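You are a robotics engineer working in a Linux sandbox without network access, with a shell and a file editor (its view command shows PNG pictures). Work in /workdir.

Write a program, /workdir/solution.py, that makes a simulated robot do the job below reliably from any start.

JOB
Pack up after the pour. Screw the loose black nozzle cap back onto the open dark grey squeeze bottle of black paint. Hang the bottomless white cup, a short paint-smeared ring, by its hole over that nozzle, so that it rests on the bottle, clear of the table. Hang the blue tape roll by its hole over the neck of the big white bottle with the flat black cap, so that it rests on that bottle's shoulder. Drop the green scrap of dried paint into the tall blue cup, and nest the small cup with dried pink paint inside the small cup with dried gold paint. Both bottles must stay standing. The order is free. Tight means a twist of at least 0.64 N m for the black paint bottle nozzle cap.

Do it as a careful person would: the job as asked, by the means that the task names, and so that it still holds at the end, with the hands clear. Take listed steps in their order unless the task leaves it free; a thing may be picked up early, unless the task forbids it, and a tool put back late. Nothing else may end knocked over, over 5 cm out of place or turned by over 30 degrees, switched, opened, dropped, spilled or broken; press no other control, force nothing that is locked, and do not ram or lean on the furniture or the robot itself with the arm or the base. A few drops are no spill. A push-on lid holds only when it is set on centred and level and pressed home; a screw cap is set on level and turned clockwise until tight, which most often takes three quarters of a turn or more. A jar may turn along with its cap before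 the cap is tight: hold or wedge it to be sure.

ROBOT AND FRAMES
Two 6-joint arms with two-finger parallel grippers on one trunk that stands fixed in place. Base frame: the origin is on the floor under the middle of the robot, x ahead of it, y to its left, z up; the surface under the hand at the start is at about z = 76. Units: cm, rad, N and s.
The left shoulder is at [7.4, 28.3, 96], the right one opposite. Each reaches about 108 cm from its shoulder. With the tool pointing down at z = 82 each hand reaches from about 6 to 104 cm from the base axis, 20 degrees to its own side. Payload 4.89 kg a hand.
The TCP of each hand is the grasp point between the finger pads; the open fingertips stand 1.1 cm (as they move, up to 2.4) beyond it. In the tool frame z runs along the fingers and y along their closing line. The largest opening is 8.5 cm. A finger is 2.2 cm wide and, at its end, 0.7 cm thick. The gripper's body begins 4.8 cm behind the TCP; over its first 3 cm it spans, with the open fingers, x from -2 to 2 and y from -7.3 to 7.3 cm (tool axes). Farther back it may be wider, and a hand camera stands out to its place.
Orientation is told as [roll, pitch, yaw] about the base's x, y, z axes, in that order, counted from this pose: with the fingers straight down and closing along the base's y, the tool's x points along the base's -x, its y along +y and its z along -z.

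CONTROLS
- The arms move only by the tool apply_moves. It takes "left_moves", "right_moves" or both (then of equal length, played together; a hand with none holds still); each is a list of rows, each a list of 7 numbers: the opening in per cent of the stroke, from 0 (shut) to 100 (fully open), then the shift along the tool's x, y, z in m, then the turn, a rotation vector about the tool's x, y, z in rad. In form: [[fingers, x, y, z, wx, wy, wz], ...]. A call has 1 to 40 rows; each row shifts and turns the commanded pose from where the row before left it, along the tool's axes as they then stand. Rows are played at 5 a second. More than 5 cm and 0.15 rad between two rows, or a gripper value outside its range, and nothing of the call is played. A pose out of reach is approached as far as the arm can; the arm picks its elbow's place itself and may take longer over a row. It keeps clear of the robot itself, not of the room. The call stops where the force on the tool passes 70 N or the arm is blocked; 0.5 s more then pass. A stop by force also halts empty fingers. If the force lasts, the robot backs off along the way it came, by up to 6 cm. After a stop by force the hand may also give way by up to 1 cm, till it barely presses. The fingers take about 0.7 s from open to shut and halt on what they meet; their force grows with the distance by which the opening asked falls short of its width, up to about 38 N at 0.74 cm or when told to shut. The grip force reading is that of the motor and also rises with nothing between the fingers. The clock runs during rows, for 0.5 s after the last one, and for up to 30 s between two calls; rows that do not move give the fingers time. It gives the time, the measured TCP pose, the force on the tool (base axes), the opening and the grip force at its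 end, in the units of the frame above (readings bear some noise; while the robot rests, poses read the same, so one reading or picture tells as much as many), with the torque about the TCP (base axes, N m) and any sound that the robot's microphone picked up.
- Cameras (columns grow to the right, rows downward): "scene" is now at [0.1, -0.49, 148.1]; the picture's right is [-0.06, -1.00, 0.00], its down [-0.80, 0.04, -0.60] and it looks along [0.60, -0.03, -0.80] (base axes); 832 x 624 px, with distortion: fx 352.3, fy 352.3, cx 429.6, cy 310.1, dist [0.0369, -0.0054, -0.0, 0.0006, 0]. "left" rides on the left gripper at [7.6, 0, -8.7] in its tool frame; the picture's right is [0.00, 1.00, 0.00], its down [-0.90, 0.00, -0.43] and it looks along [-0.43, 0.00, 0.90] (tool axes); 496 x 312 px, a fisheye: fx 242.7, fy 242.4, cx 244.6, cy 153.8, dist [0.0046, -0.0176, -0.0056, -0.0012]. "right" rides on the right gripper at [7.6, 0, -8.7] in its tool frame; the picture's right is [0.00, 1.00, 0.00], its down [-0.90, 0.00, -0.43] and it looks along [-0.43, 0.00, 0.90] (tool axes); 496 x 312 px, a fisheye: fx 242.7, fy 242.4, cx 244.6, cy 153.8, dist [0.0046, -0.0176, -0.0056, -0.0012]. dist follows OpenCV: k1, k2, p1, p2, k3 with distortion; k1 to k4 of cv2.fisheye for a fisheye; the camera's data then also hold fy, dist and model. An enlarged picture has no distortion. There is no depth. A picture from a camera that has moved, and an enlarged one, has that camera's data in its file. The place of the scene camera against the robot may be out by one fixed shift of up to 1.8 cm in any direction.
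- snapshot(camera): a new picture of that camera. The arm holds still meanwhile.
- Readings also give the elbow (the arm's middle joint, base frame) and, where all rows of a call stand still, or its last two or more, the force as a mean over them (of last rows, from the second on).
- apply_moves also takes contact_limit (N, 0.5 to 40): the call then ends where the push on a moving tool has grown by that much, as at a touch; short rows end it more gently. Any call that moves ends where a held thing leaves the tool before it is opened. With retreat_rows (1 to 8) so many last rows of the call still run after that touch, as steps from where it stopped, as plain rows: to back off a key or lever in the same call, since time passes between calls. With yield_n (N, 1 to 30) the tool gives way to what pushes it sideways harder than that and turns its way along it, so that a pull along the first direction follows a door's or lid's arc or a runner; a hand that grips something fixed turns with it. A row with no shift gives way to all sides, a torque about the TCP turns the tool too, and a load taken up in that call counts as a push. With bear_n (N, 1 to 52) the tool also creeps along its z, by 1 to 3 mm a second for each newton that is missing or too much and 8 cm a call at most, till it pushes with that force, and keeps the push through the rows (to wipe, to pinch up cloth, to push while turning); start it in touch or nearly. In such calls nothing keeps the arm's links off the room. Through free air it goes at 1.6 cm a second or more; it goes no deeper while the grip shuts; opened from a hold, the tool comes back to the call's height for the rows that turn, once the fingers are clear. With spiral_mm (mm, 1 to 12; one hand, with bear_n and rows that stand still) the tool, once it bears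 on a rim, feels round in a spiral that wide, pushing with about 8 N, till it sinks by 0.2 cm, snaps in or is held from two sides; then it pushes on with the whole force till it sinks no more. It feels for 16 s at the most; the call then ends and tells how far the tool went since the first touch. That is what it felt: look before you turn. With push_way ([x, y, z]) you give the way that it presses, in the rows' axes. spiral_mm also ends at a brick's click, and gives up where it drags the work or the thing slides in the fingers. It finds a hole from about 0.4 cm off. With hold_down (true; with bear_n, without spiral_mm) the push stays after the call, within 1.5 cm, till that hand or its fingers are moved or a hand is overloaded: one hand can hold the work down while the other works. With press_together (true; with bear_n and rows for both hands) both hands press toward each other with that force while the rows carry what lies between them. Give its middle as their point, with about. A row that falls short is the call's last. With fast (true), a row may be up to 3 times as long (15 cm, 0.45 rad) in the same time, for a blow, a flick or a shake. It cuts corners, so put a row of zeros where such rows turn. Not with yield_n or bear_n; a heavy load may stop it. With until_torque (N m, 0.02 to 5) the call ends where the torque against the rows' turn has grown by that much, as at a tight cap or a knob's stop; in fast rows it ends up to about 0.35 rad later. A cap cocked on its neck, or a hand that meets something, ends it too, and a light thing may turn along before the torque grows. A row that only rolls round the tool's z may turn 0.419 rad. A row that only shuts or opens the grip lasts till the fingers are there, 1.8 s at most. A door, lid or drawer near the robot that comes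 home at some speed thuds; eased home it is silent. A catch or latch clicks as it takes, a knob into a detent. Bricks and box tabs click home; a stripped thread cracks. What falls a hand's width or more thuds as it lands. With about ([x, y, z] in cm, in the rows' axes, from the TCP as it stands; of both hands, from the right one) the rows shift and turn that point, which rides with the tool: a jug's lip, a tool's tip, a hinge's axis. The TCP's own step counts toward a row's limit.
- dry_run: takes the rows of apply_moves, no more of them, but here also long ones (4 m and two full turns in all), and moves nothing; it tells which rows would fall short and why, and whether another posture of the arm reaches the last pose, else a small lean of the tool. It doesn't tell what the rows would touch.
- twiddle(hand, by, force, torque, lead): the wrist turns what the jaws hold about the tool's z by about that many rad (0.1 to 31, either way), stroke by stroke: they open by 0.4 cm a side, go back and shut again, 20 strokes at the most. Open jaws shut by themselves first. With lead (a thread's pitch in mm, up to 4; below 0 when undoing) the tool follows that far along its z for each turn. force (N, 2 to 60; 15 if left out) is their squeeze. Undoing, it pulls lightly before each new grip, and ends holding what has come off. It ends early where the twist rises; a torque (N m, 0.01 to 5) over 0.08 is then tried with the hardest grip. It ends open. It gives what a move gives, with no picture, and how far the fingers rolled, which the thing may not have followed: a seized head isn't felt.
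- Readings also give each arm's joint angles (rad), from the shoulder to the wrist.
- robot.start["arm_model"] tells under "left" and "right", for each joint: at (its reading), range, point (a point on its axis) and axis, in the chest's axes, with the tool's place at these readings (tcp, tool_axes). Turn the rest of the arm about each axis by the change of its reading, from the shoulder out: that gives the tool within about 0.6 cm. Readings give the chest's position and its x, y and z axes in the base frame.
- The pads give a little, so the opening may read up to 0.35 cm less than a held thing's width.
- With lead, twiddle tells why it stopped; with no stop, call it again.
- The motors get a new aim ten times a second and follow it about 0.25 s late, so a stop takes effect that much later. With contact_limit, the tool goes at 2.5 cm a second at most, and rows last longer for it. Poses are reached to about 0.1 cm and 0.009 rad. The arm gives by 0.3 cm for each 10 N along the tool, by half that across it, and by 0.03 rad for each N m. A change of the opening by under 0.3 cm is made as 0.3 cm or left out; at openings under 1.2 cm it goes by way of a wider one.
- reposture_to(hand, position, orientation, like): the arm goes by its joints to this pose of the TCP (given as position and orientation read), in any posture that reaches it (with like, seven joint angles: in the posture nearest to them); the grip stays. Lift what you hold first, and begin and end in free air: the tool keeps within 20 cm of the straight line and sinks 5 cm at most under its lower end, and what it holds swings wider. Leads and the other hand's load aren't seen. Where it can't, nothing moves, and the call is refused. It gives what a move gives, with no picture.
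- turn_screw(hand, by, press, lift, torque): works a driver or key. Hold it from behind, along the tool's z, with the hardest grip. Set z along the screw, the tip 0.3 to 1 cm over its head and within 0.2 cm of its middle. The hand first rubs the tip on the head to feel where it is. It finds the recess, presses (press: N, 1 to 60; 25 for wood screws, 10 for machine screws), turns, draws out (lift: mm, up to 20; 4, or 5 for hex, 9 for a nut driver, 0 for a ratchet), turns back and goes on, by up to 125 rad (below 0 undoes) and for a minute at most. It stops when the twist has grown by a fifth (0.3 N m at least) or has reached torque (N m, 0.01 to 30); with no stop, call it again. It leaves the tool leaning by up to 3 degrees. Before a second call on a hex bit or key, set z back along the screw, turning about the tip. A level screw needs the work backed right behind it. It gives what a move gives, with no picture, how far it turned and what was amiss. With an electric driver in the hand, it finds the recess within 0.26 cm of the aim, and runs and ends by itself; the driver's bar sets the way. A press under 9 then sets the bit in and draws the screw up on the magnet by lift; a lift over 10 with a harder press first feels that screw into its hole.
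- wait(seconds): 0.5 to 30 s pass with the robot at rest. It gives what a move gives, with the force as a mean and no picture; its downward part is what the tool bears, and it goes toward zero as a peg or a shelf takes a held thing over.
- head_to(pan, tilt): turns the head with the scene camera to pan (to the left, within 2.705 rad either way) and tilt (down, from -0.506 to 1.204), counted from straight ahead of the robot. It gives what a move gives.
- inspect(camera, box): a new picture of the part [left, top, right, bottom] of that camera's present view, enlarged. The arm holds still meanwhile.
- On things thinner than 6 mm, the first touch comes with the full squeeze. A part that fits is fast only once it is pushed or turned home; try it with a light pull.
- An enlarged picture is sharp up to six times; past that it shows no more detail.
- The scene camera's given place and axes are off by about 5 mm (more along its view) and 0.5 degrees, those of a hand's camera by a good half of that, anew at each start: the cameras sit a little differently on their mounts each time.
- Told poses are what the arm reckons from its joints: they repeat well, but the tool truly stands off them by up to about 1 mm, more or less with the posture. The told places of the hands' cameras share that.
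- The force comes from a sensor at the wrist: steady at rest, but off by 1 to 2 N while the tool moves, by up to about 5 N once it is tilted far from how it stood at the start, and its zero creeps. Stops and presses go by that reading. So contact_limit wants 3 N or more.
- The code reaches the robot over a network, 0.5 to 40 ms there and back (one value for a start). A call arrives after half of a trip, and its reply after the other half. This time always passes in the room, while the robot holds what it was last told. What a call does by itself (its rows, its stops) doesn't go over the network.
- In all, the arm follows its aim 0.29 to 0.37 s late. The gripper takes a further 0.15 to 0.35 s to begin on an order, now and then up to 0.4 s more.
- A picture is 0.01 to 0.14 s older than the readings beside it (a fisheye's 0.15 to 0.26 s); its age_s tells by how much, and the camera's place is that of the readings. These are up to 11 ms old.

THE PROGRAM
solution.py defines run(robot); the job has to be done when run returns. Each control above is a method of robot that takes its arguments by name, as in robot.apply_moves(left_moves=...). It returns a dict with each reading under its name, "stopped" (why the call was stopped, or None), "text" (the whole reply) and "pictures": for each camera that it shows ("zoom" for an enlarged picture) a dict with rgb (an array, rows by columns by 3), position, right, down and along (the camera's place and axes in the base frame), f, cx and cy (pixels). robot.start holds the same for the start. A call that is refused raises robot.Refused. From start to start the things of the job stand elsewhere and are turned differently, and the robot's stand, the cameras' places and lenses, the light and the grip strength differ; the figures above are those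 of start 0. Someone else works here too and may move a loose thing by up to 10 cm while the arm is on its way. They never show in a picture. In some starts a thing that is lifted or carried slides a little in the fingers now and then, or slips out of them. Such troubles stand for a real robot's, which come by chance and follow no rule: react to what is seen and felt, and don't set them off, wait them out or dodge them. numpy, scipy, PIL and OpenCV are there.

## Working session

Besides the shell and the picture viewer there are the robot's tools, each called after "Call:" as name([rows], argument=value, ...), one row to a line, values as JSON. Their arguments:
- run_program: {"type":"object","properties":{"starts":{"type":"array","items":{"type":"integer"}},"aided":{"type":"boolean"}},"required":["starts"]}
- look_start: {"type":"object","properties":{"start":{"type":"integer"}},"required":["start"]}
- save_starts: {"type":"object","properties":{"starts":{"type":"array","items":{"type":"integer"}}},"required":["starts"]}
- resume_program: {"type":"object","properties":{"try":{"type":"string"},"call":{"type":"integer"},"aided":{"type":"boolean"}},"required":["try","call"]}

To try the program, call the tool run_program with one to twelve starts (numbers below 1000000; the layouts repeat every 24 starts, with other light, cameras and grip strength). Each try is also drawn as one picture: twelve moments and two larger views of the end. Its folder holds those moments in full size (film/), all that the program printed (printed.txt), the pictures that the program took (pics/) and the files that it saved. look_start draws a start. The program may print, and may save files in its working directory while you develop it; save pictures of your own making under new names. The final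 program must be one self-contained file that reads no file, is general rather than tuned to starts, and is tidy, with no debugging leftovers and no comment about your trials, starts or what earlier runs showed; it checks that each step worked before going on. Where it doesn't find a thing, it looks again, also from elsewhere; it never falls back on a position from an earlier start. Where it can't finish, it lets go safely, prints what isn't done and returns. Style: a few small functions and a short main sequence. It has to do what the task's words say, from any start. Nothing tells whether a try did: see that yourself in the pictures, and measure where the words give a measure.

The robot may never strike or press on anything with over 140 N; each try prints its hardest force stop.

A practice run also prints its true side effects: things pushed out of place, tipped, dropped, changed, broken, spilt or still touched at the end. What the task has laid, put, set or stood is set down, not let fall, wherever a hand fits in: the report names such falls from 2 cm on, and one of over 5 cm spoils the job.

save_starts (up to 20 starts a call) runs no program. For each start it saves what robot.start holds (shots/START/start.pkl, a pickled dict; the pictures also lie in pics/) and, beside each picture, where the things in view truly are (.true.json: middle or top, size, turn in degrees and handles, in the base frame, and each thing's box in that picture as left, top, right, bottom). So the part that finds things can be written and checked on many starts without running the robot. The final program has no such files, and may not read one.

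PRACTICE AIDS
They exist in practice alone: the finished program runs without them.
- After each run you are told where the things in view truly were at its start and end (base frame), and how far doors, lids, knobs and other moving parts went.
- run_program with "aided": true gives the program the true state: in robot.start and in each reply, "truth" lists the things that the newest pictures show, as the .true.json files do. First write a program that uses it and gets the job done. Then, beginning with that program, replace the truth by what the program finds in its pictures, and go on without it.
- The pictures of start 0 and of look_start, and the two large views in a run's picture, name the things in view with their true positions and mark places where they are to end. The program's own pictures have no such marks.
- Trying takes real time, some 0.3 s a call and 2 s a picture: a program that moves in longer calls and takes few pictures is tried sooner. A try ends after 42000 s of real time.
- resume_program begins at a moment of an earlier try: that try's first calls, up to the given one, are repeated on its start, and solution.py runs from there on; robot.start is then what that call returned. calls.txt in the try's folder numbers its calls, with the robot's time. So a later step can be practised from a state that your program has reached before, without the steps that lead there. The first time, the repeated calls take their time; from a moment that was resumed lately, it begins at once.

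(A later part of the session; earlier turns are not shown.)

View /tmp/m0.png

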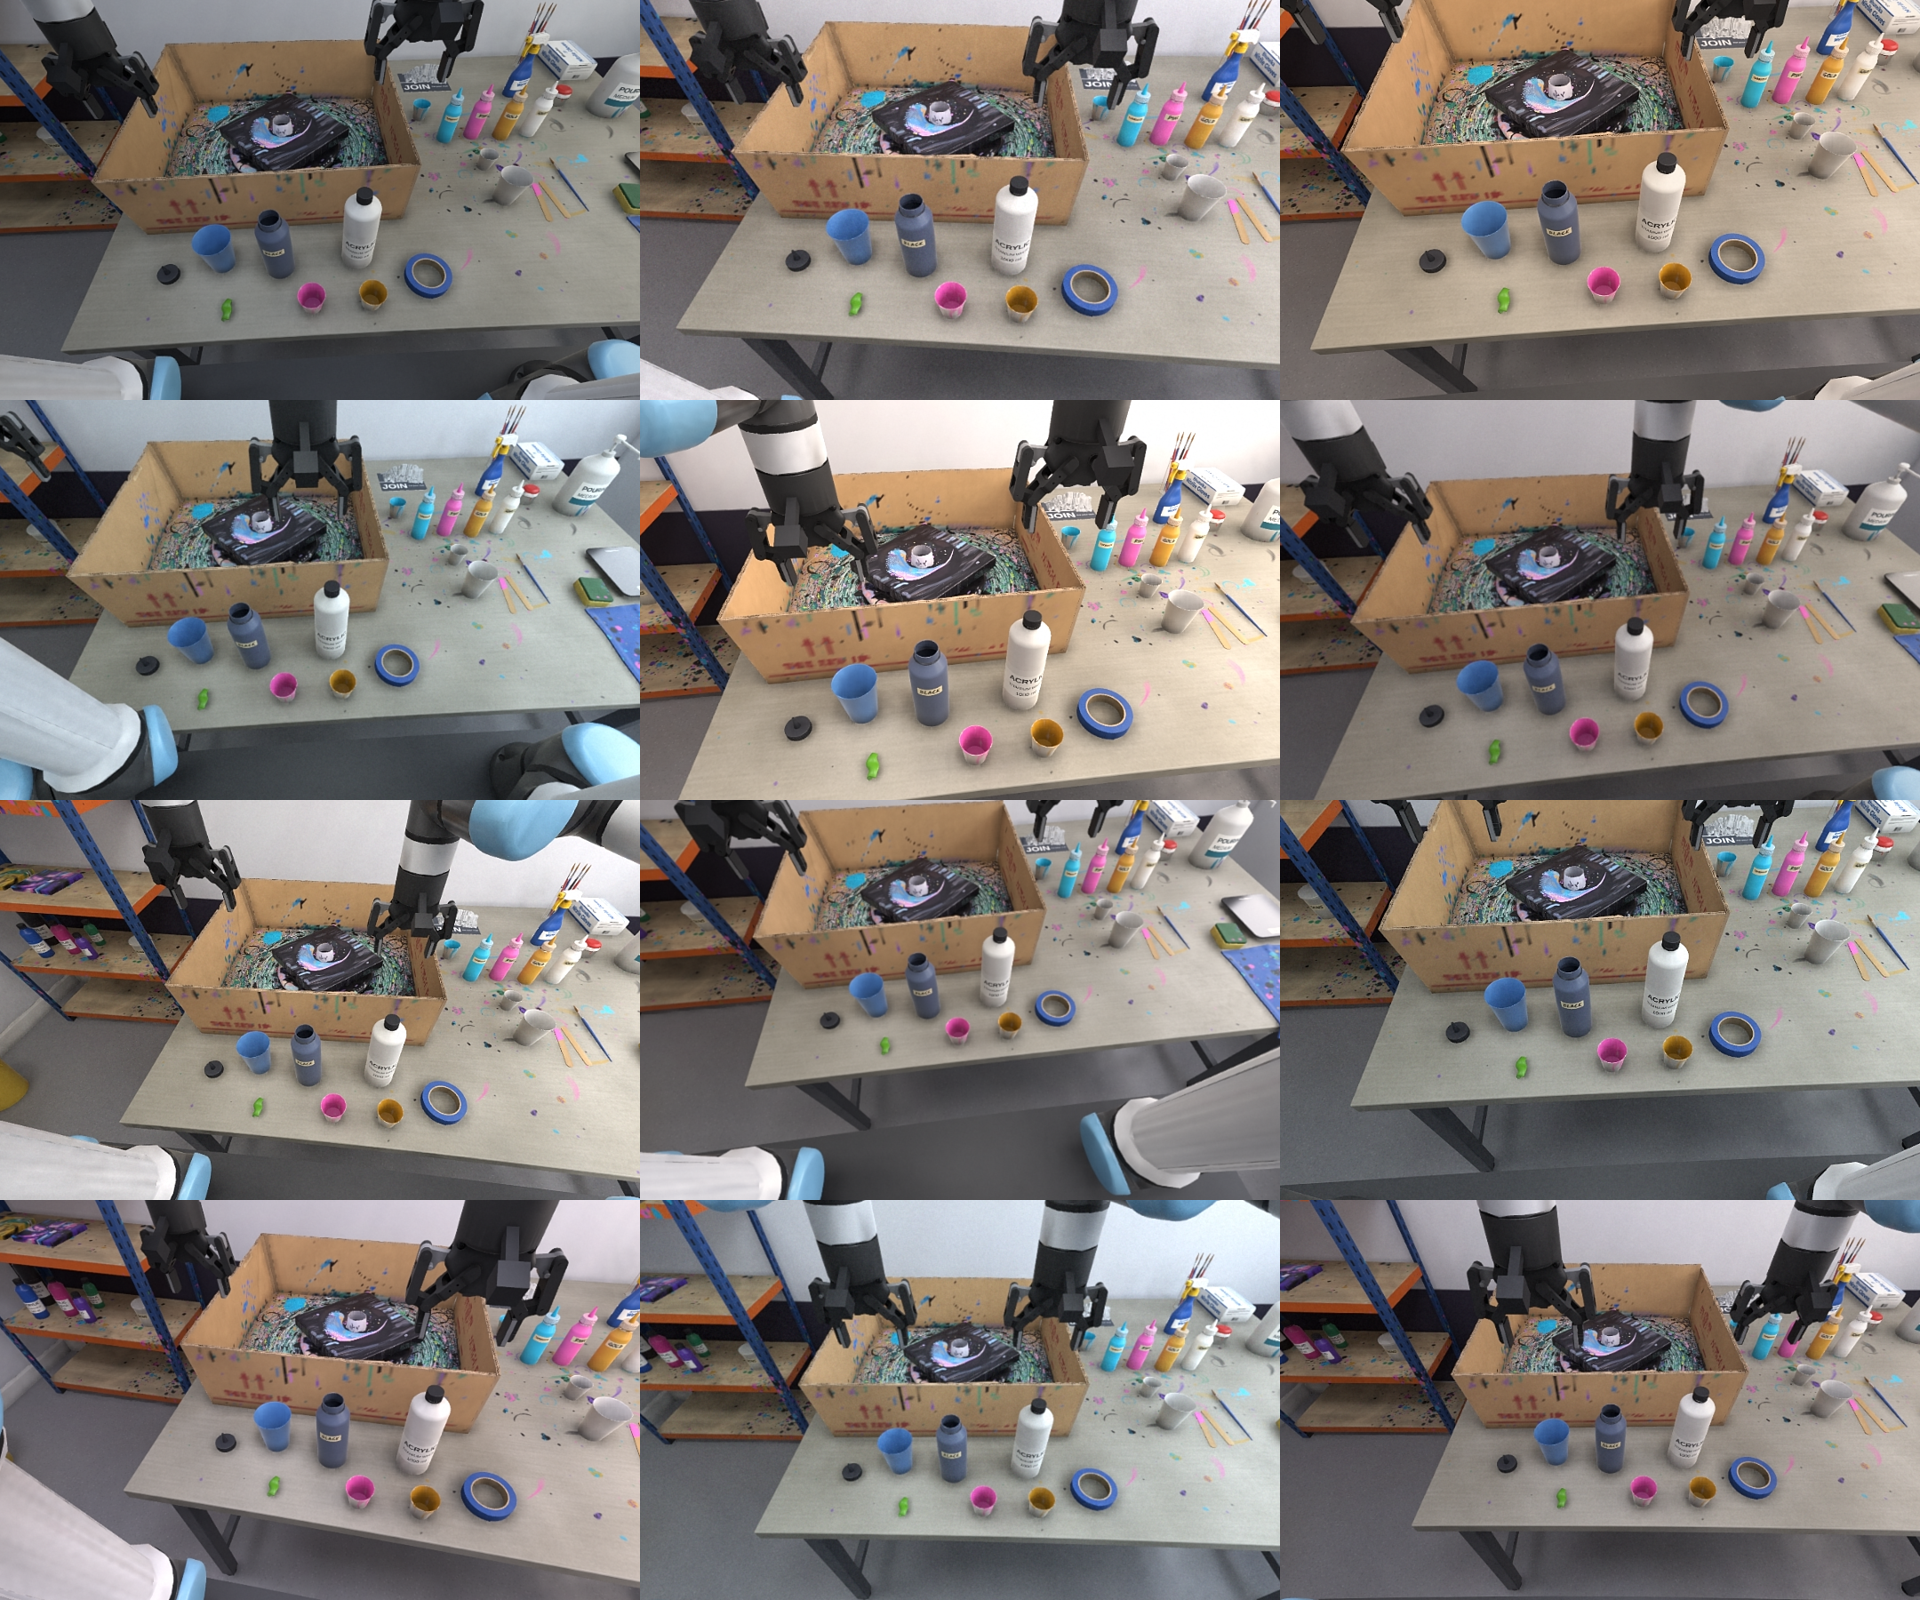

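View /tmp/m1.png

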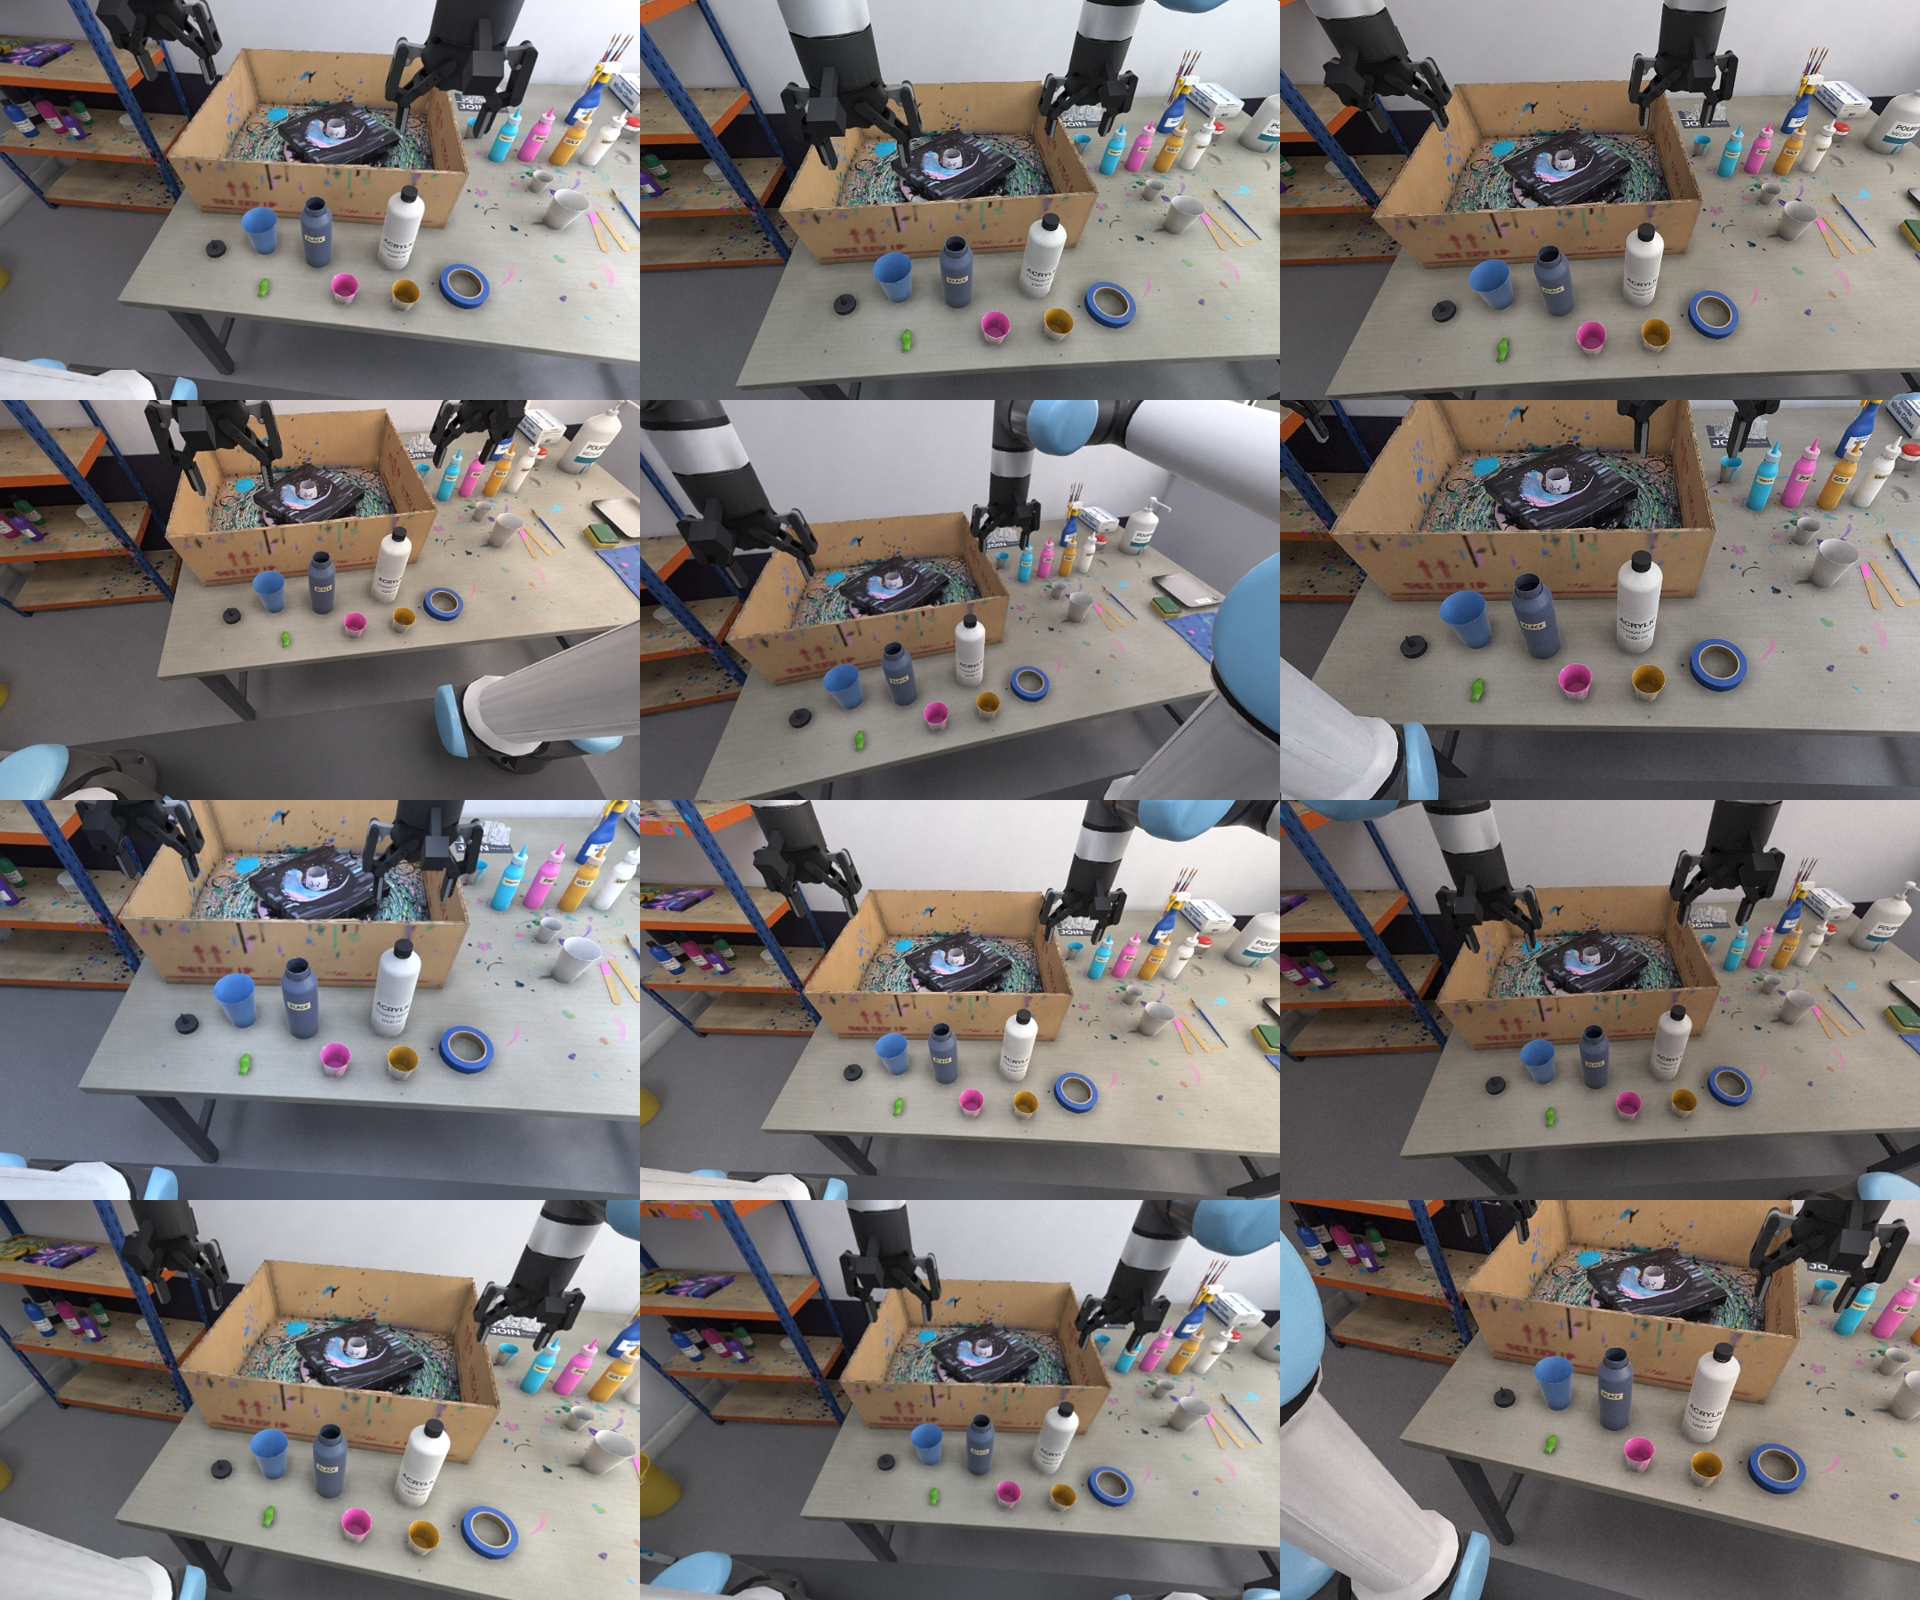

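```bash
mkdir -p /workdir/dev; cd /workdir; cat > dev/lib0.py <<'E'
import pickle
import numpy as np, cv2
from scipy.spatial.transform import Rotation as Rot
DOWN=np.diag([-1.,1.,-1.])
def ori(roll=0,pitch=0,yaw=0): return Rot.from_euler('xyz',[roll,pitch,yaw]).as_matrix()@DOWN
def project(pic,P):
    P=np.asarray(P,float)-pic['position']
    x,y,z=P@pic['right'],P@pic['down'],P@pic['along']
    d=pic.get('dist'); 
    if pic.get('model')=='fisheye':
        r=np.hypot(x,y)+1e-9; t=np.arctan2(r,z)
        s=t*(1+d[0]*t**2+d[1]*t**4+d[2]*t**6+d[3]*t**8)/r
        u,v=x*s,y*s
    else:
        u,v=x/z,y/z
        if d is not None:
            r2=u*u+v*v; s=1+d[0]*r2+d[1]*r2**2+d[4]*r2**3
            u,v=u*s+2*d[2]*u*v+d[3]*(r2+2*u*u),v*s+d[2]*(r2+2*v*v)+2*d[3]*u*v
    return np.stack([pic['f']*u+pic['cx'],pic.get('fy',pic['f'])*v+pic['cy']],-1)
class Bot:
    def __init__(s,robot):
        s.r=robot; s.last=robot.start; s.grip={'left':100,'right':100}; s.truth={}; s.n=0; s.take(robot.start)
    def take(s,rep):
        s.last=rep
        for t in rep.get('truth',[]) or []:
            if isinstance(t,dict): s.truth[t['name']]=t
        return rep
    def pose(s,h): return np.array(s.last[h+'_position']),ori(*s.last[h+'_orientation'])
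    def rows(s,h,way,grip=None,step=4.0,turn=0.14):
        p,R=s.pose(h); out=[]
        if grip is not None: s.grip[h]=grip
        for q,S in way:
            q=p if q is None else np.array(q,float); S=R if S is None else S
            w=Rot.from_matrix(R.T@S).as_rotvec()
            n=int(max(1,np.ceil(np.linalg.norm(q-p)/step),np.ceil(np.linalg.norm(w)/turn)))
            d=(q-p)/n
            for i in range(n):
                out.append([s.grip[h],*(R.T@d/100),*(w/n)]); R=R@Rot.from_rotvec(w/n).as_matrix()
            p=q
        return [[float(a) for a in r] for r in out]
    def go(s,h,q=None,S=None,grip=None,step=4.0,turn=0.14,**k):
        rows=s.rows(h,[(q,S)],grip,step,turn)
        for i in range(0,len(rows),40):
            rep=s.take(s.r.apply_moves(**{h+'_moves':rows[i:i+40]},**k))
            if rep['stopped']: print('STOP',rep['stopped']); break
        print(h,'want',None if q is None else np.round(q,2),'at',rep[h+'_position'],rep[h+'_orientation'],'F',rep[h+'_wrist_force'],'w',rep[h+'_gripper_width'],rep[h+'_gripper_force'],'t',rep['time'])
        return rep
    def fingers(s,h,g):
        s.grip[h]=g
        rep=s.take(s.r.apply_moves(**{h+'_moves':[[g,0,0,0,0,0,0]]*2}))
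        print(h,'fingers',g,'w',rep[h+'_gripper_width'],rep[h+'_gripper_force'],'F',rep[h+'_wrist_force'],rep['stopped'])
        return rep
    def save(s,rep,tag):
        s.n+=1; pickle.dump((rep,dict(s.truth)),open(f'r{s.n:03d}_{tag}.pkl','wb'))
    def snap(s,c,tag=''):
        rep=s.take(s.r.snapshot(camera=c)); s.save(rep,c+tag); return rep['pictures'][c]
    def zoom(s,c,pic,P,rad,tag=''):
        P=np.array(P,float)
        uv=project(pic,P+rad*np.array([pic['right'],-pic['right'],pic['down'],-pic['down']]))
        H,W=pic['rgb'].shape[:2]
        box=[int(max(0,uv[:,0].min())),int(max(0,uv[:,1].min())),int(min(W,uv[:,0].max())),int(min(H,uv[:,1].max()))]
        rep=s.take(s.r.inspect(camera=c,box=box)); s.save(rep,'zoom'+c+tag); return rep['pictures']['zoom']
E
cat dev/lib0.py > solution.py; cat >> solution.py <<'E'
def run(robot):
    b=Bot(robot)
    print(type(robot.start['truth']), robot.start['truth'] if not isinstance(robot.start['truth'],list) else robot.start['truth'][0])
    pic=b.snap('scene')
    for P,r in [((40,10,86.4),13),((40,10,94),5),((85,10,86.8),6),((35,-27,77),8),((42,-10,96),7),((29,22,76.6),5),((42,25,81.5),9),((29,2,79),5),((29,-12,79),5),((39,38,78),5)]:
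        z=b.zoom('scene',pic,P,r)
    print({k:(v if k!='rgb' else v.shape) for k,v in z.items()})
    print(b.last['text'])
    rep=b.go('left',(39,38,90),ori())
    print(rep['text'], rep['pictures'].keys())
    pic=b.snap('left'); z=b.zoom('left',pic,(39,38,78),5)
    print({k:(v if k!='rgb' else v.shape) for k,v in z.items()})
    b.go('left',(39,38,115),ori())
    b.go('left',(85,10,115),ori())
    b.go('left',(85,10,100),ori())
    pic=b.snap('left'); b.zoom('left',pic,(85,10,87),5)
    b.snap('scene')
    b.go('left',(85,10,115),ori())
E
```

```text
(no output)
```

Call:
run_program(starts=[0], aided=true)

```text
start 0: the program crashed; ended at 1 s after 11 calls; force stops 0; side effects: none; picture: runs/003_start0/film.png
truly, at the start (base frame, cm): black paint bottle middle [40.0, 10.0, 86.4], turned -90.0 degrees; bottomless plastic cup middle [85.0, 10.0, 86.8], turned -90.0 degrees; masking tape middle [35.0, -27.0, 77.2], turned -90.0 degrees; bottle of titanium white acrylic middle [42.0, -10.0, 88.4], turned -90.0 degrees; dried paint skin middle [28.9, 21.9, 76.6], turned 0.0 degrees; blue rinsing cup middle [42.0, 25.0, 81.5], turned -90.0 degrees; used cup with dried pink paint middle [29.0, 2.0, 79.0], turned -90.0 degrees; used cup with dried gold paint middle [29.0, -12.0, 79.0], turned -90.0 degrees; titanium white acrylic cap middle [42.0, -10.0, 100.3], turned -90.0 degrees; black paint bottle nozzle cap middle [39.0, 38.0, 78.3], turned -90.0 degrees
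truly, at the end (base frame, cm): black paint bottle middle [40.0, 10.0, 86.4], turned -90.0 degrees; bottomless plastic cup middle [85.0, 10.0, 86.8], turned -90.0 degrees; masking tape middle [35.0, -27.0, 77.2], turned -90.0 degrees; bottle of titanium white acrylic middle [42.0, -10.0, 88.4], turned -90.0 degrees; dried paint skin middle [28.9, 21.9, 76.6], turned 0.0 degrees; blue rinsing cup middle [42.0, 25.0, 81.5], turned -90.0 degrees; used cup with dried pink paint middle [29.0, 2.0, 79.0], turned -90.0 degrees; used cup with dried gold paint middle [29.0, -12.0, 79.0], turned -90.0 degrees; titanium white acrylic cap middle [42.0, -10.0, 100.3], turned -90.0 degrees; black paint bottle nozzle cap middle [39.0, 38.0, 78.3], turned -90.0 degrees
<class 'list'> {'name': 'black paint bottle', 'centre': [40.0, 10.0, 86.4], 'size': [7.5, 7.5, 20.8], 'yaw': -90.0, 'tilt': 0, 'foot_top_z': [76.0, 96.8]}
{'position': array([ 1.000e-01, -4.900e-01,  1.481e+02]), 'right': array([-0.0556, -0.9985,  0.    ]), 'down': array([-0.797 ,  0.0444, -0.6023]), 'along': array([ 0.6014, -0.0335, -0.7982]), 'f': 4942.7, 'cx': 2993.8, 'cy': -498.0, 'age_s': 0.034, 'rgb': (627, 832, 3)}
14.03 times; it has an f, cx and cy of its own
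Traceback (most recent call last):
  File "solution.py", line 71, in run
    rep=b.go('left',(39,38,90),ori())
  File "solution.py", line 42, in go
    rows=s.rows(h,[(q,S)],grip,step,turn)
  File "solution.py", line 30, in rows
    p,R=s.pose(h); out=[]
        ~~~~~~^^^
  File "solution.py", line 28, in pose
    def pose(s,h): return np.array(s.last[h+'_position']),ori(*s.last[h+'_orientation'])
                                   ~~~~~~^^^^^^^^^^^^^^^
KeyError: 'left_position'
```

```bash
cd /workdir; sed -i 's/^        s.last=rep$/        s.last={**s.last,**rep}/' dev/lib0.py solution.py; ls runs/003_start0 runs/003_start0/*/; cat runs/003_start0/calls.txt
```

```text
runs/003_start0:
calls.txt
film
film.png
pics
printed.txt
r001_scene.pkl
r002_zoomscene.pkl
r003_zoomscene.pkl
r004_zoomscene.pkl
r005_zoomscene.pkl
r006_zoomscene.pkl
r007_zoomscene.pkl
r008_zoomscene.pkl
r009_zoomscene.pkl
r010_zoomscene.pkl
r011_zoomscene.pkl
solution.py

runs/003_start0/film/:
00_0s.png
01_0s.png
02_0s.png
03_0s.png
04_0s.png
05_0s.png
06_0s.png
07_0s.png
08_0s.png
09_1s.png
10_1s.png
11_1s.png

runs/003_start0/pics/:
000_left.json
000_left.png
000_right.json
000_right.png
000_scene.json
000_scene.png
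001_scene.json
001_scene.png
002_zoom.json
002_zoom.png
003_zoom.json
003_zoom.png
004_zoom.json
004_zoom.png
005_zoom.json
005_zoom.png
006_zoom.json
006_zoom.png
007_zoom.json
007_zoom.png
008_zoom.json
008_zoom.png
009_zoom.json
009_zoom.png
010_zoom.json
010_zoom.png
011_zoom.json
011_zoom.png
1 0.1 s snapshot
2 0.1 s inspect
3 0.2 s inspect
4 0.2 s inspect
5 0.3 s inspect
6 0.3 s inspect
7 0.3 s inspect
8 0.4 s inspect
9 0.4 s inspect
10 0.5 s inspect
11 0.5 s inspect
```

Call:
run_program(starts=[0], aided=true)

```text
start 0: the program ran to its end; ended at 11 s after 21 calls; force stops 0; side effects: none; picture: runs/004_start0/film.png
truly, at the start (base frame, cm): black paint bottle middle [40.0, 10.0, 86.4], turned -90.0 degrees; bottomless plastic cup middle [85.0, 10.0, 86.8], turned -90.0 degrees; masking tape middle [35.0, -27.0, 77.2], turned -90.0 degrees; bottle of titanium white acrylic middle [42.0, -10.0, 88.4], turned -90.0 degrees; dried paint skin middle [28.9, 21.9, 76.6], turned 0.0 degrees; blue rinsing cup middle [42.0, 25.0, 81.5], turned -90.0 degrees; used cup with dried pink paint middle [29.0, 2.0, 79.0], turned -90.0 degrees; used cup with dried gold paint middle [29.0, -12.0, 79.0], turned -90.0 degrees; titanium white acrylic cap middle [42.0, -10.0, 100.3], turned -90.0 degrees; black paint bottle nozzle cap middle [39.0, 38.0, 78.3], turned -90.0 degrees
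truly, at the end (base frame, cm): black paint bottle middle [40.0, 10.0, 86.4], turned -90.0 degrees; bottomless plastic cup middle [85.0, 10.0, 86.8], turned -90.0 degrees; masking tape middle [35.0, -27.0, 77.2], turned -90.0 degrees; bottle of titanium white acrylic middle [42.0, -10.0, 88.4], turned -90.0 degrees; dried paint skin middle [28.9, 21.9, 76.6], turned 0.0 degrees; blue rinsing cup middle [42.0, 25.0, 81.5], turned -90.0 degrees; used cup with dried pink paint middle [29.0, 2.0, 79.0], turned -90.0 degrees; used cup with dried gold paint middle [29.0, -12.0, 79.0], turned -90.0 degrees; wet black canvas middle [86.8, 9.7, 82.7], turned -48.0 degrees; titanium white acrylic cap middle [42.0, -10.0, 100.3], turned -90.0 degrees; cardboard splash box middle [84.7, 12.5, 87.1], turned -90.0 degrees; paint spinner middle [85.0, 10.0, 79.5], turned to -0.0 degrees (shut 0.0, open 360.0)
truly, parts that move: paint spinner turns from 0 (shut) to 360 (open) degrees: -0 at the start, -0 to -0 on the way, -0 at the end
<class 'list'> {'name': 'black paint bottle', 'centre': [40.0, 10.0, 86.4], 'size': [7.5, 7.5, 20.8], 'yaw': -90.0, 'tilt': 0, 'foot_top_z': [76.0, 96.8]}
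{'position': array([ 1.000e-01, -4.900e-01,  1.481e+02]), 'right': array([-0.0556, -0.9985,  0.    ]), 'down': array([-0.797 ,  0.0444, -0.6023]), 'along': array([ 0.6014, -0.0335, -0.7982]), 'f': 4942.7, 'cx': 2993.8, 'cy': -498.0, 'age_s': 0.051, 'rgb': (627, 832, 3)}
14.03 times; it has an f, cx and cy of its own
left want [39 38 90] at [38.99, 37.99, 89.97] [-0.001, 0.0, 0.0] F [0.4, -0.3, 0.8] w 8.53 0.1 t 2.8
time: 2.8
left_position: [38.99, 37.99, 89.97]
left_orientation: [-0.001, 0.0, 0.0]
left_wrist_force: [0.4, -0.3, 0.8]
left_torque: [0.04, 0.06, 0.03]
left_gripper_width: 8.53
left_gripper_force: 0.1
left_joint angles: [-0.295, -0.276, 0.0, 2.464, 2.189, 1.569, -0.295]
left_elbow: [-4.82, 38.0, 136.88]
right_position: [44.92, -15.24, 123.85]
right_orientation: [0.0, -0.002, 0.002]
right_wrist_force: [0.2, 0.2, 0.3]
right_torque: [-0.03, 0.02, 0.0]
right_gripper_width: 8.53
right_gripper_force: 0.0
right_joint angles: [0.316, -0.065, 0.0, 1.388, 1.323, 1.571, 0.314]
right_elbow: [3.18, -42.19, 138.43]
left joints allow a turn about the tool's z of: [2.618, -3.316]
chest position: [0.01, -0.01, 96.01]
chest axes: [[1.0, 0.0, 0.0], [0.0, 1.0, 0.0], [0.0, 0.0, 1.0]]
head pan, tilt: [-0.056, 0.925] dict_keys([])
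{'position': array([31.38, 38.  , 98.67]), 'right': array([ 0.    ,  1.    , -0.0016]), 'down': array([9.020e-01, 7.000e-04, 4.317e-01]), 'along': array([ 0.4317, -0.0014, -0.902 ]), 'f': 1049.4, 'cx': 248.4, 'cy': 349.4, 'age_s': 0.229, 'rgb': (496, 496, 3)}
left want [ 39  38 115] at [38.89, 37.94, 115.02] [0.0, -0.002, 0.0] F [0.3, -0.1, 0.0] w 8.53 0.0 t 5.0
left want [ 85  10 115] at [80.93, 12.41, 114.86] [-0.001, -0.002, 0.0] F [-0.1, -0.7, 0.2] w 8.53 0.1 t 8.6
left want [ 85  10 100] at [84.95, 10.02, 100.01] [0.0, 0.002, 0.0] F [0.5, -0.5, 0.5] w 8.53 0.1 t 10.1
left want [ 85  10 115] at [84.94, 10.04, 106.49] [-0.002, -0.004, 0.0] F [0.1, -0.6, 0.5] w 8.53 0.0 t 11.3
```

```bash
cd /workdir; cat > dev/mont.py <<'E'
import sys
from PIL import Image, ImageDraw
def mont(files,out,cols=4,w=480,h=360):
    rows=(len(files)+cols-1)//cols
    W=Image.new('RGB',(cols*w,rows*h))
    for i,f in enumerate(files):
        im=Image.open(f).convert('RGB'); s=min(w/im.width,h/im.height); im=im.resize((int(im.width*s),int(im.height*s)),Image.LANCZOS)
        ImageDraw.Draw(im).text((2,2),'/'.join(f.split('/')[-3:])[-40:],fill=(255,255,0))
        W.paste(im,((i%cols)*w,(i//cols)*h))
    W.save(out)
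if __name__=='__main__':
    mont(sys.argv[5:],sys.argv[1],int(sys.argv[2]),int(sys.argv[3]),int(sys.argv[4]))
E
ls runs/004_start0/pics/*.png; python3 dev/mont.py /tmp/m.png 4 480 400 runs/004_start0/pics/00[2-9]*.png runs/004_start0/pics/01*.png
```

```text
runs/004_start0/pics/000_left.png
runs/004_start0/pics/000_right.png
runs/004_start0/pics/000_scene.png
runs/004_start0/pics/001_scene.png
runs/004_start0/pics/002_zoom.png
runs/004_start0/pics/003_zoom.png
runs/004_start0/pics/004_zoom.png
runs/004_start0/pics/005_zoom.png
runs/004_start0/pics/006_zoom.png
runs/004_start0/pics/007_zoom.png
runs/004_start0/pics/008_zoom.png
runs/004_start0/pics/009_zoom.png
runs/004_start0/pics/010_zoom.png
runs/004_start0/pics/011_zoom.png
runs/004_start0/pics/013_left.png
runs/004_start0/pics/014_zoom.png
runs/004_start0/pics/019_left.png
runs/004_start0/pics/020_zoom.png
runs/004_start0/pics/021_scene.png
```

View /tmp/m.png

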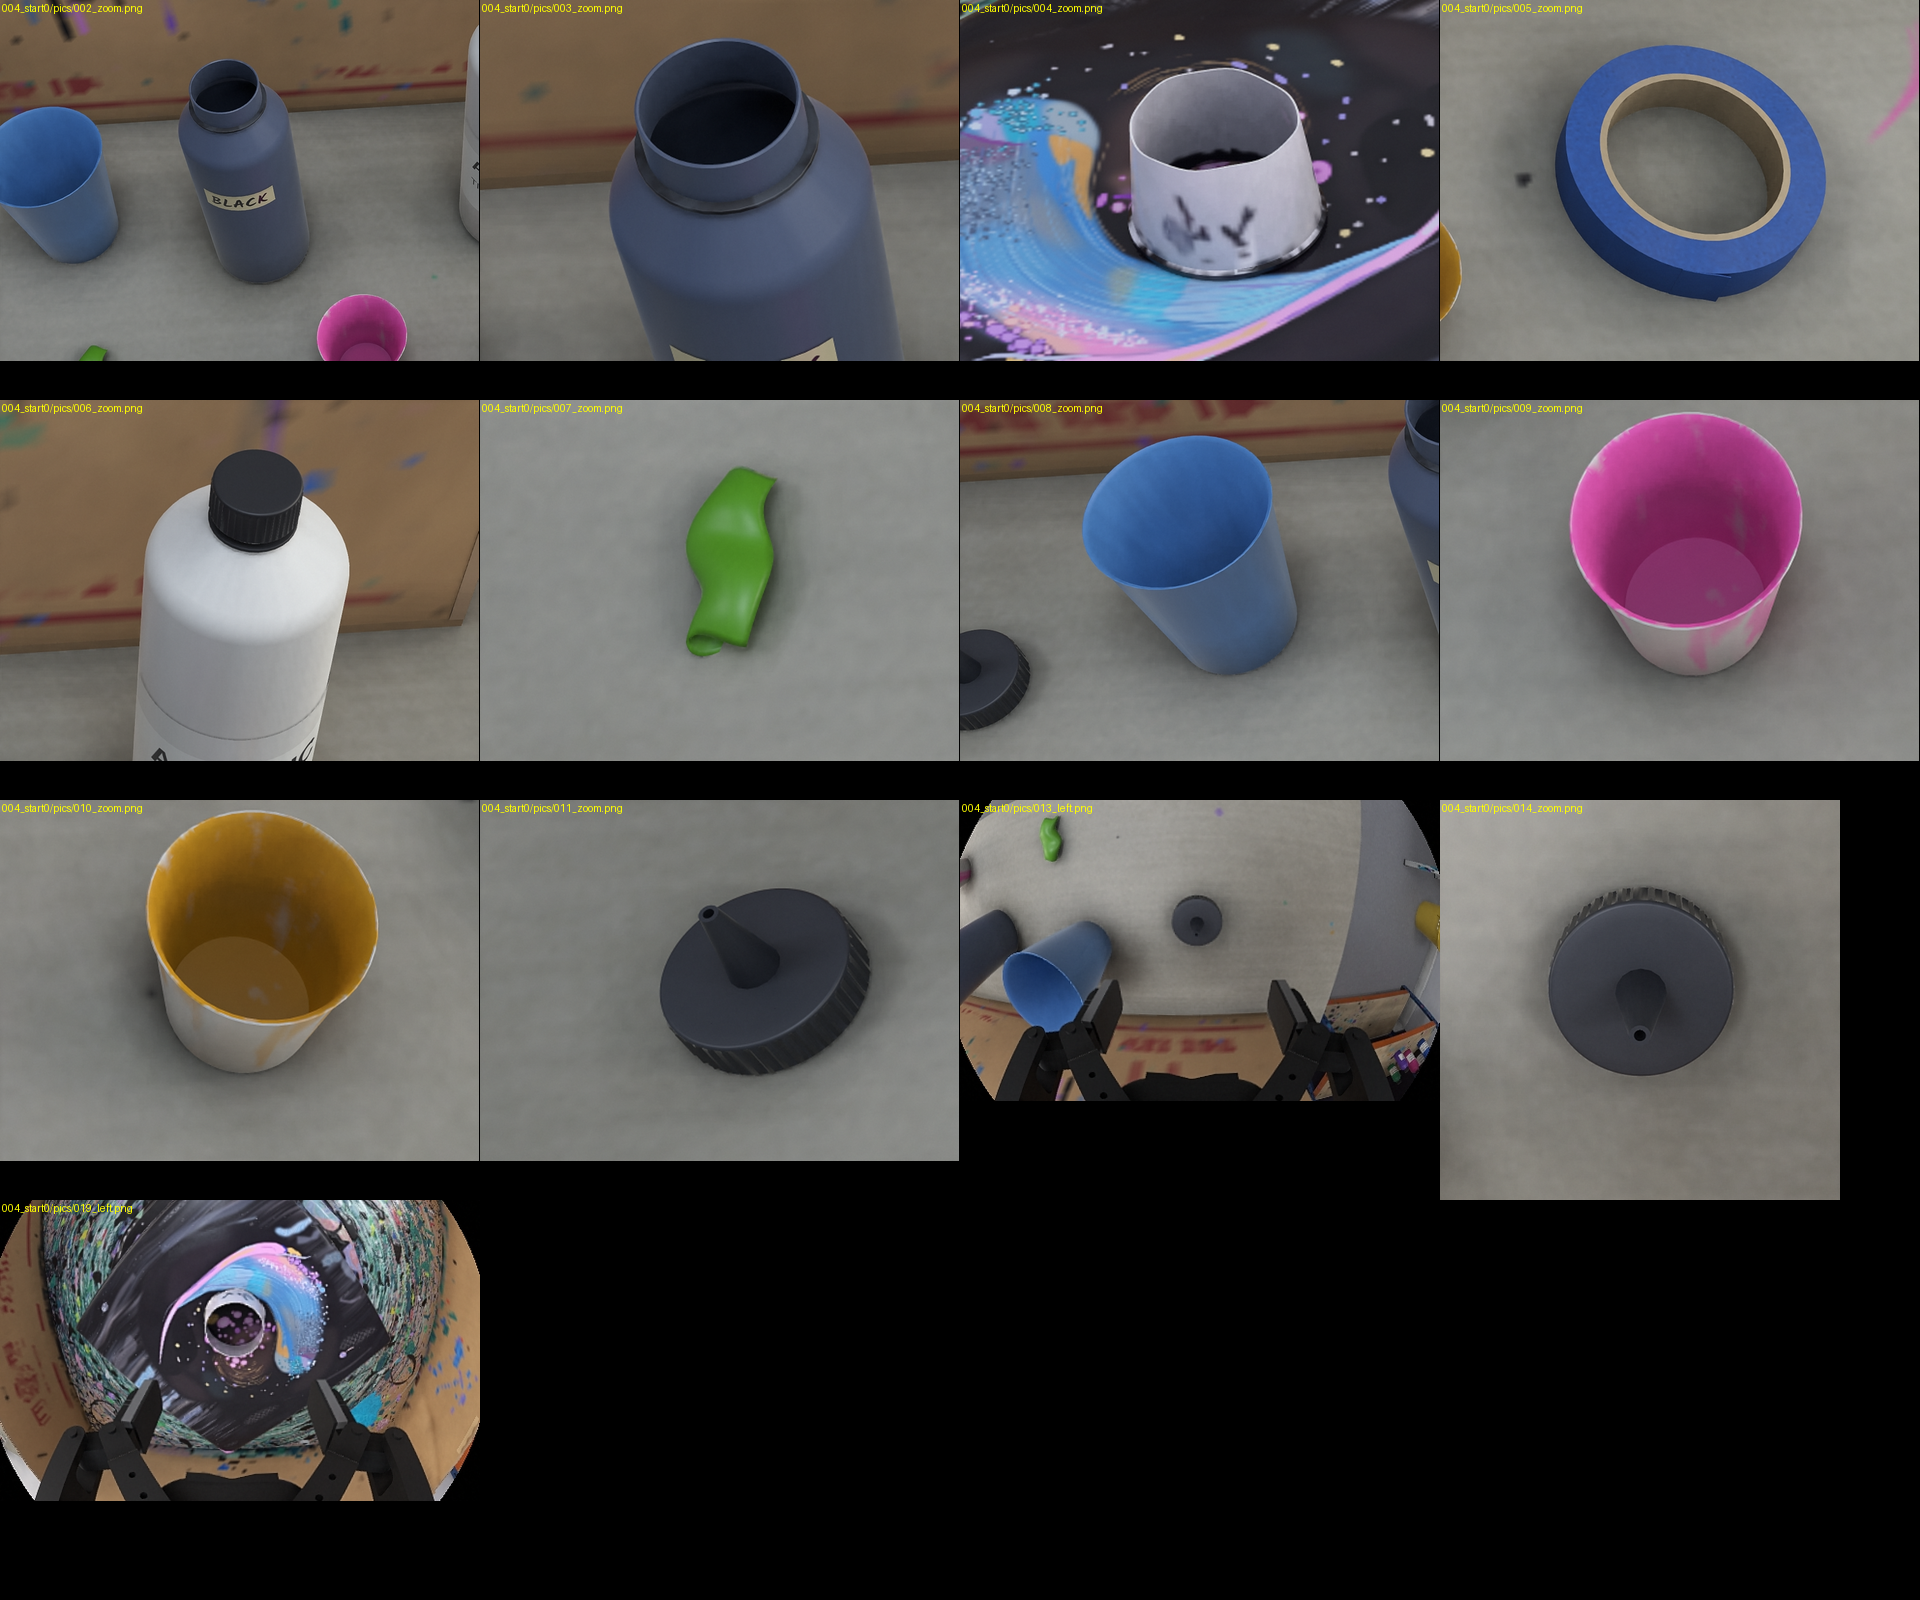

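```bash
cd /workdir; cat dev/lib0.py > solution.py; cat >> solution.py <<'E'
def aim(az,down,roll=0):
    """tool z at azimuth az, 'down' below horizontal"""
    return Rot.from_euler('z',az).as_matrix()@ori(0,-(np.pi/2-down),0)@Rot.from_euler('z',roll).as_matrix()
def run(robot):
    b=Bot(robot)
    b.go('left',(50,45,118),ori())
    b.go('right',(35,-45,115),ori())
    R=aim(np.radians(70),np.radians(25))
    b.go('right',(35,-34,104),R)
    print(b.last['text'])
    pic=b.snap('right'); b.zoom('right',pic,(42,-10,97),7,'white')
    b.snap('scene')
    b.go('right',(35,-34,120),R)
    b.go('right',(40,-30,120),ori())
    R=aim(np.radians(-70),np.radians(25))
    b.go('left',(36,40,118),R)
    b.go('left',(36,32,102),R)
    pic=b.snap('left'); b.zoom('left',pic,(40,10,94),6,'black')
    b.go('left',(36,32,118),R)
    b.go('left',(45,25,118),aim(np.radians(-90),np.radians(25)))
    b.go('right',(45,-8,110),ori(0,0,np.pi/2))
    pic=b.snap('left'); b.zoom('left',pic,(45,-8,115),12,'grip_open')
    b.fingers('right',20)
    pic=b.snap('left'); b.zoom('left',pic,(45,-8,115),12,'grip_20')
    b.go('right',(45,-8,110),ori(0,0,0))
    pic=b.snap('left'); b.zoom('left',pic,(43,-8,117),12,'grip_side')
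    for g in (100,90,80,70,60,50,40,30,20,10,0): b.fingers('right',g)
E
```

```text
(no output)
```

Call:
run_program(starts=[0], aided=true)

```text
start 0: the program ran to its end; ended at 46 s after 34 calls; force stops 0; side effects: none; picture: runs/005_start0/film.png
truly, at the start (base frame, cm): black paint bottle middle [40.0, 10.0, 86.4], turned -90.0 degrees; bottomless plastic cup middle [85.0, 10.0, 86.8], turned -90.0 degrees; masking tape middle [35.0, -27.0, 77.2], turned -90.0 degrees; bottle of titanium white acrylic middle [42.0, -10.0, 88.4], turned -90.0 degrees; dried paint skin middle [28.9, 21.9, 76.6], turned 0.0 degrees; blue rinsing cup middle [42.0, 25.0, 81.5], turned -90.0 degrees; used cup with dried pink paint middle [29.0, 2.0, 79.0], turned -90.0 degrees; used cup with dried gold paint middle [29.0, -12.0, 79.0], turned -90.0 degrees; titanium white acrylic cap middle [42.0, -10.0, 100.3], turned -90.0 degrees; black paint bottle nozzle cap middle [39.0, 38.0, 78.3], turned -90.0 degrees
truly, at the end (base frame, cm): black paint bottle middle [40.0, 10.0, 86.4], turned -90.0 degrees; bottomless plastic cup middle [85.0, 10.0, 86.8], turned -90.0 degrees; masking tape middle [35.0, -27.0, 77.2], turned -90.0 degrees; bottle of titanium white acrylic middle [42.0, -10.0, 88.4], turned -90.0 degrees; dried paint skin middle [28.9, 21.9, 76.6], turned 0.0 degrees; blue rinsing cup middle [42.0, 25.0, 81.5], turned -90.0 degrees; used cup with dried pink paint middle [29.0, 2.0, 79.0], turned -90.0 degrees; used cup with dried gold paint middle [29.0, -12.0, 79.0], turned -90.0 degrees; titanium white acrylic cap middle [42.0, -10.0, 100.3], turned -90.0 degrees; black paint bottle nozzle cap middle [39.0, 38.0, 78.3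], turned -90.0 degrees
 -0.002, 0.002] F [0.4, -0.2, 0.0] w 8.53 0.1 t 4.0
right want [ 35 -34 104] at [35.05, -34.09, 104.04] [0.004, -1.133, 1.217] F [2.0, 1.7, 0.6] w 8.53 0.1 t 7.1
time: 7.1
left_position: [50.02, 45.05, 117.94]
left_orientation: [-0.001, 0.0, 0.0]
left_wrist_force: [0.0, -0.6, 0.4]
left_torque: [0.06, -0.01, 0.01]
left_gripper_width: 8.53
left_gripper_force: 0.0
left_joint angles: [-0.379, -0.164, 0.0, 1.627, 1.463, 1.571, -0.379]
left_elbow: [-0.2, 38.8, 137.9]
right_position: [35.05, -34.09, 104.04]
right_orientation: [0.004, -1.133, 1.217]
right_wrist_force: [2.0, 1.7, 0.6]
right_torque: [-0.21, 0.13, 0.19]
right_gripper_width: 8.53
right_gripper_force: 0.1
right_joint angles: [-1.1, -0.564, 0.0, 2.375, 0.845, 0.845, -2.712]
right_elbow: [-3.7, -21.49, 131.9]
right joints allow a turn about the tool's z of: [5.76, -0.349]
chest position: [0.01, -0.02, 96.01]
chest axes: [[1.0, 0.0, 0.0], [0.0, 1.0, 0.0001], [0.0, -0.0001, 1.0]]
head pan, tilt: [-0.056, 0.925]
right want [ 35 -34 120] at [34.98, -34.0, 119.96] [0.003, -1.126, 1.215] F [2.1, 1.5, 0.6] w 8.53 0.0 t 8.8
right want [ 40 -30 120] at [40.03, -29.96, 120.07] [0.006, -0.005, 0.003] F [-0.1, -0.7, 0.1] w 8.53 0.1 t 11.9
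left want [ 36  40 118] at [36.05, 39.99, 118.06] [0.003, -1.136, -1.22] F [0.2, -1.8, -0.4] w 8.53 0.0 t 15.0
left want [ 36  32 102] at [35.86, 31.95, 101.99] [-0.005, -1.14, -1.215] F [-0.5, -1.4, 0.3] w 8.53 0.0 t 16.7
left want [ 36  32 118] at [36.05, 31.91, 117.95] [0.002, -1.127, -1.231] F [-0.1, -1.6, -0.2] w 8.53 0.0 t 18.4
left want [ 45  25 118] at [45.0, 25.0, 118.01] [-0.005, -1.136, -1.565] F [-0.1, -1.7, -0.1] w 8.53 0.1 t 19.9
right want [ 45  -8 110] at [45.09, -7.99, 109.96] [0.003, 0.005, 1.567] F [-0.2, -0.3, -0.1] w 8.53 0.0 t 23.1
right fingers 20 w 1.76 0.0 F [0.0, -0.3, -0.2] None
right want [ 45  -8 110] at [45.0, -8.01, 110.01] [0.0, 0.0, 0.005] F [0.5, -0.2, -0.3] w 1.76 0.0 t 28.4
right fingers 100 w 8.53 0.1 F [0.3, -0.4, -0.5] None
right fingers 90 w 7.64 0.0 F [0.4, -0.4, -0.7] None
right fingers 80 w 6.85 0.1 F [0.1, -0.2, -0.6] None
right fingers 70 w 5.92 0.1 F [0.3, -0.6, -0.2] None
right fingers 60 w 5.12 0.1 F [0.1, -0.2, -0.4] None
right fingers 50 w 4.24 0.0 F [0.5, -0.2, -0.5] None
right fingers 40 w 3.44 0.0 F [0.5, -0.4, -0.6] None
right fingers 30 w 2.52 0.0 F [0.1, -0.7, -0.7] None
right fingers 20 w 1.72 0.1 F [0.1, -0.4, -0.4] None
right fingers 10 w 0.84 0.0 F [0.0, -0.6, -0.2] None
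right fingers 0 w 0.0 31.0 F [0.2, -0.6, -0.3] None
```

```bash
cd /workdir; ls runs/005_start0/pics/*.png; python3 dev/mont.py /tmp/m.png 4 496 496 $(ls runs/005_start0/pics/*.png | grep -v 000_)
```

```text
runs/005_start0/pics/000_left.png
runs/005_start0/pics/000_right.png
runs/005_start0/pics/000_scene.png
runs/005_start0/pics/005_right.png
runs/005_start0/pics/006_zoom.png
runs/005_start0/pics/007_scene.png
runs/005_start0/pics/013_left.png
runs/005_start0/pics/014_zoom.png
runs/005_start0/pics/019_left.png
runs/005_start0/pics/020_zoom.png
runs/005_start0/pics/022_left.png
runs/005_start0/pics/023_zoom.png
runs/005_start0/pics/026_left.png
runs/005_start0/pics/027_zoom.png
```

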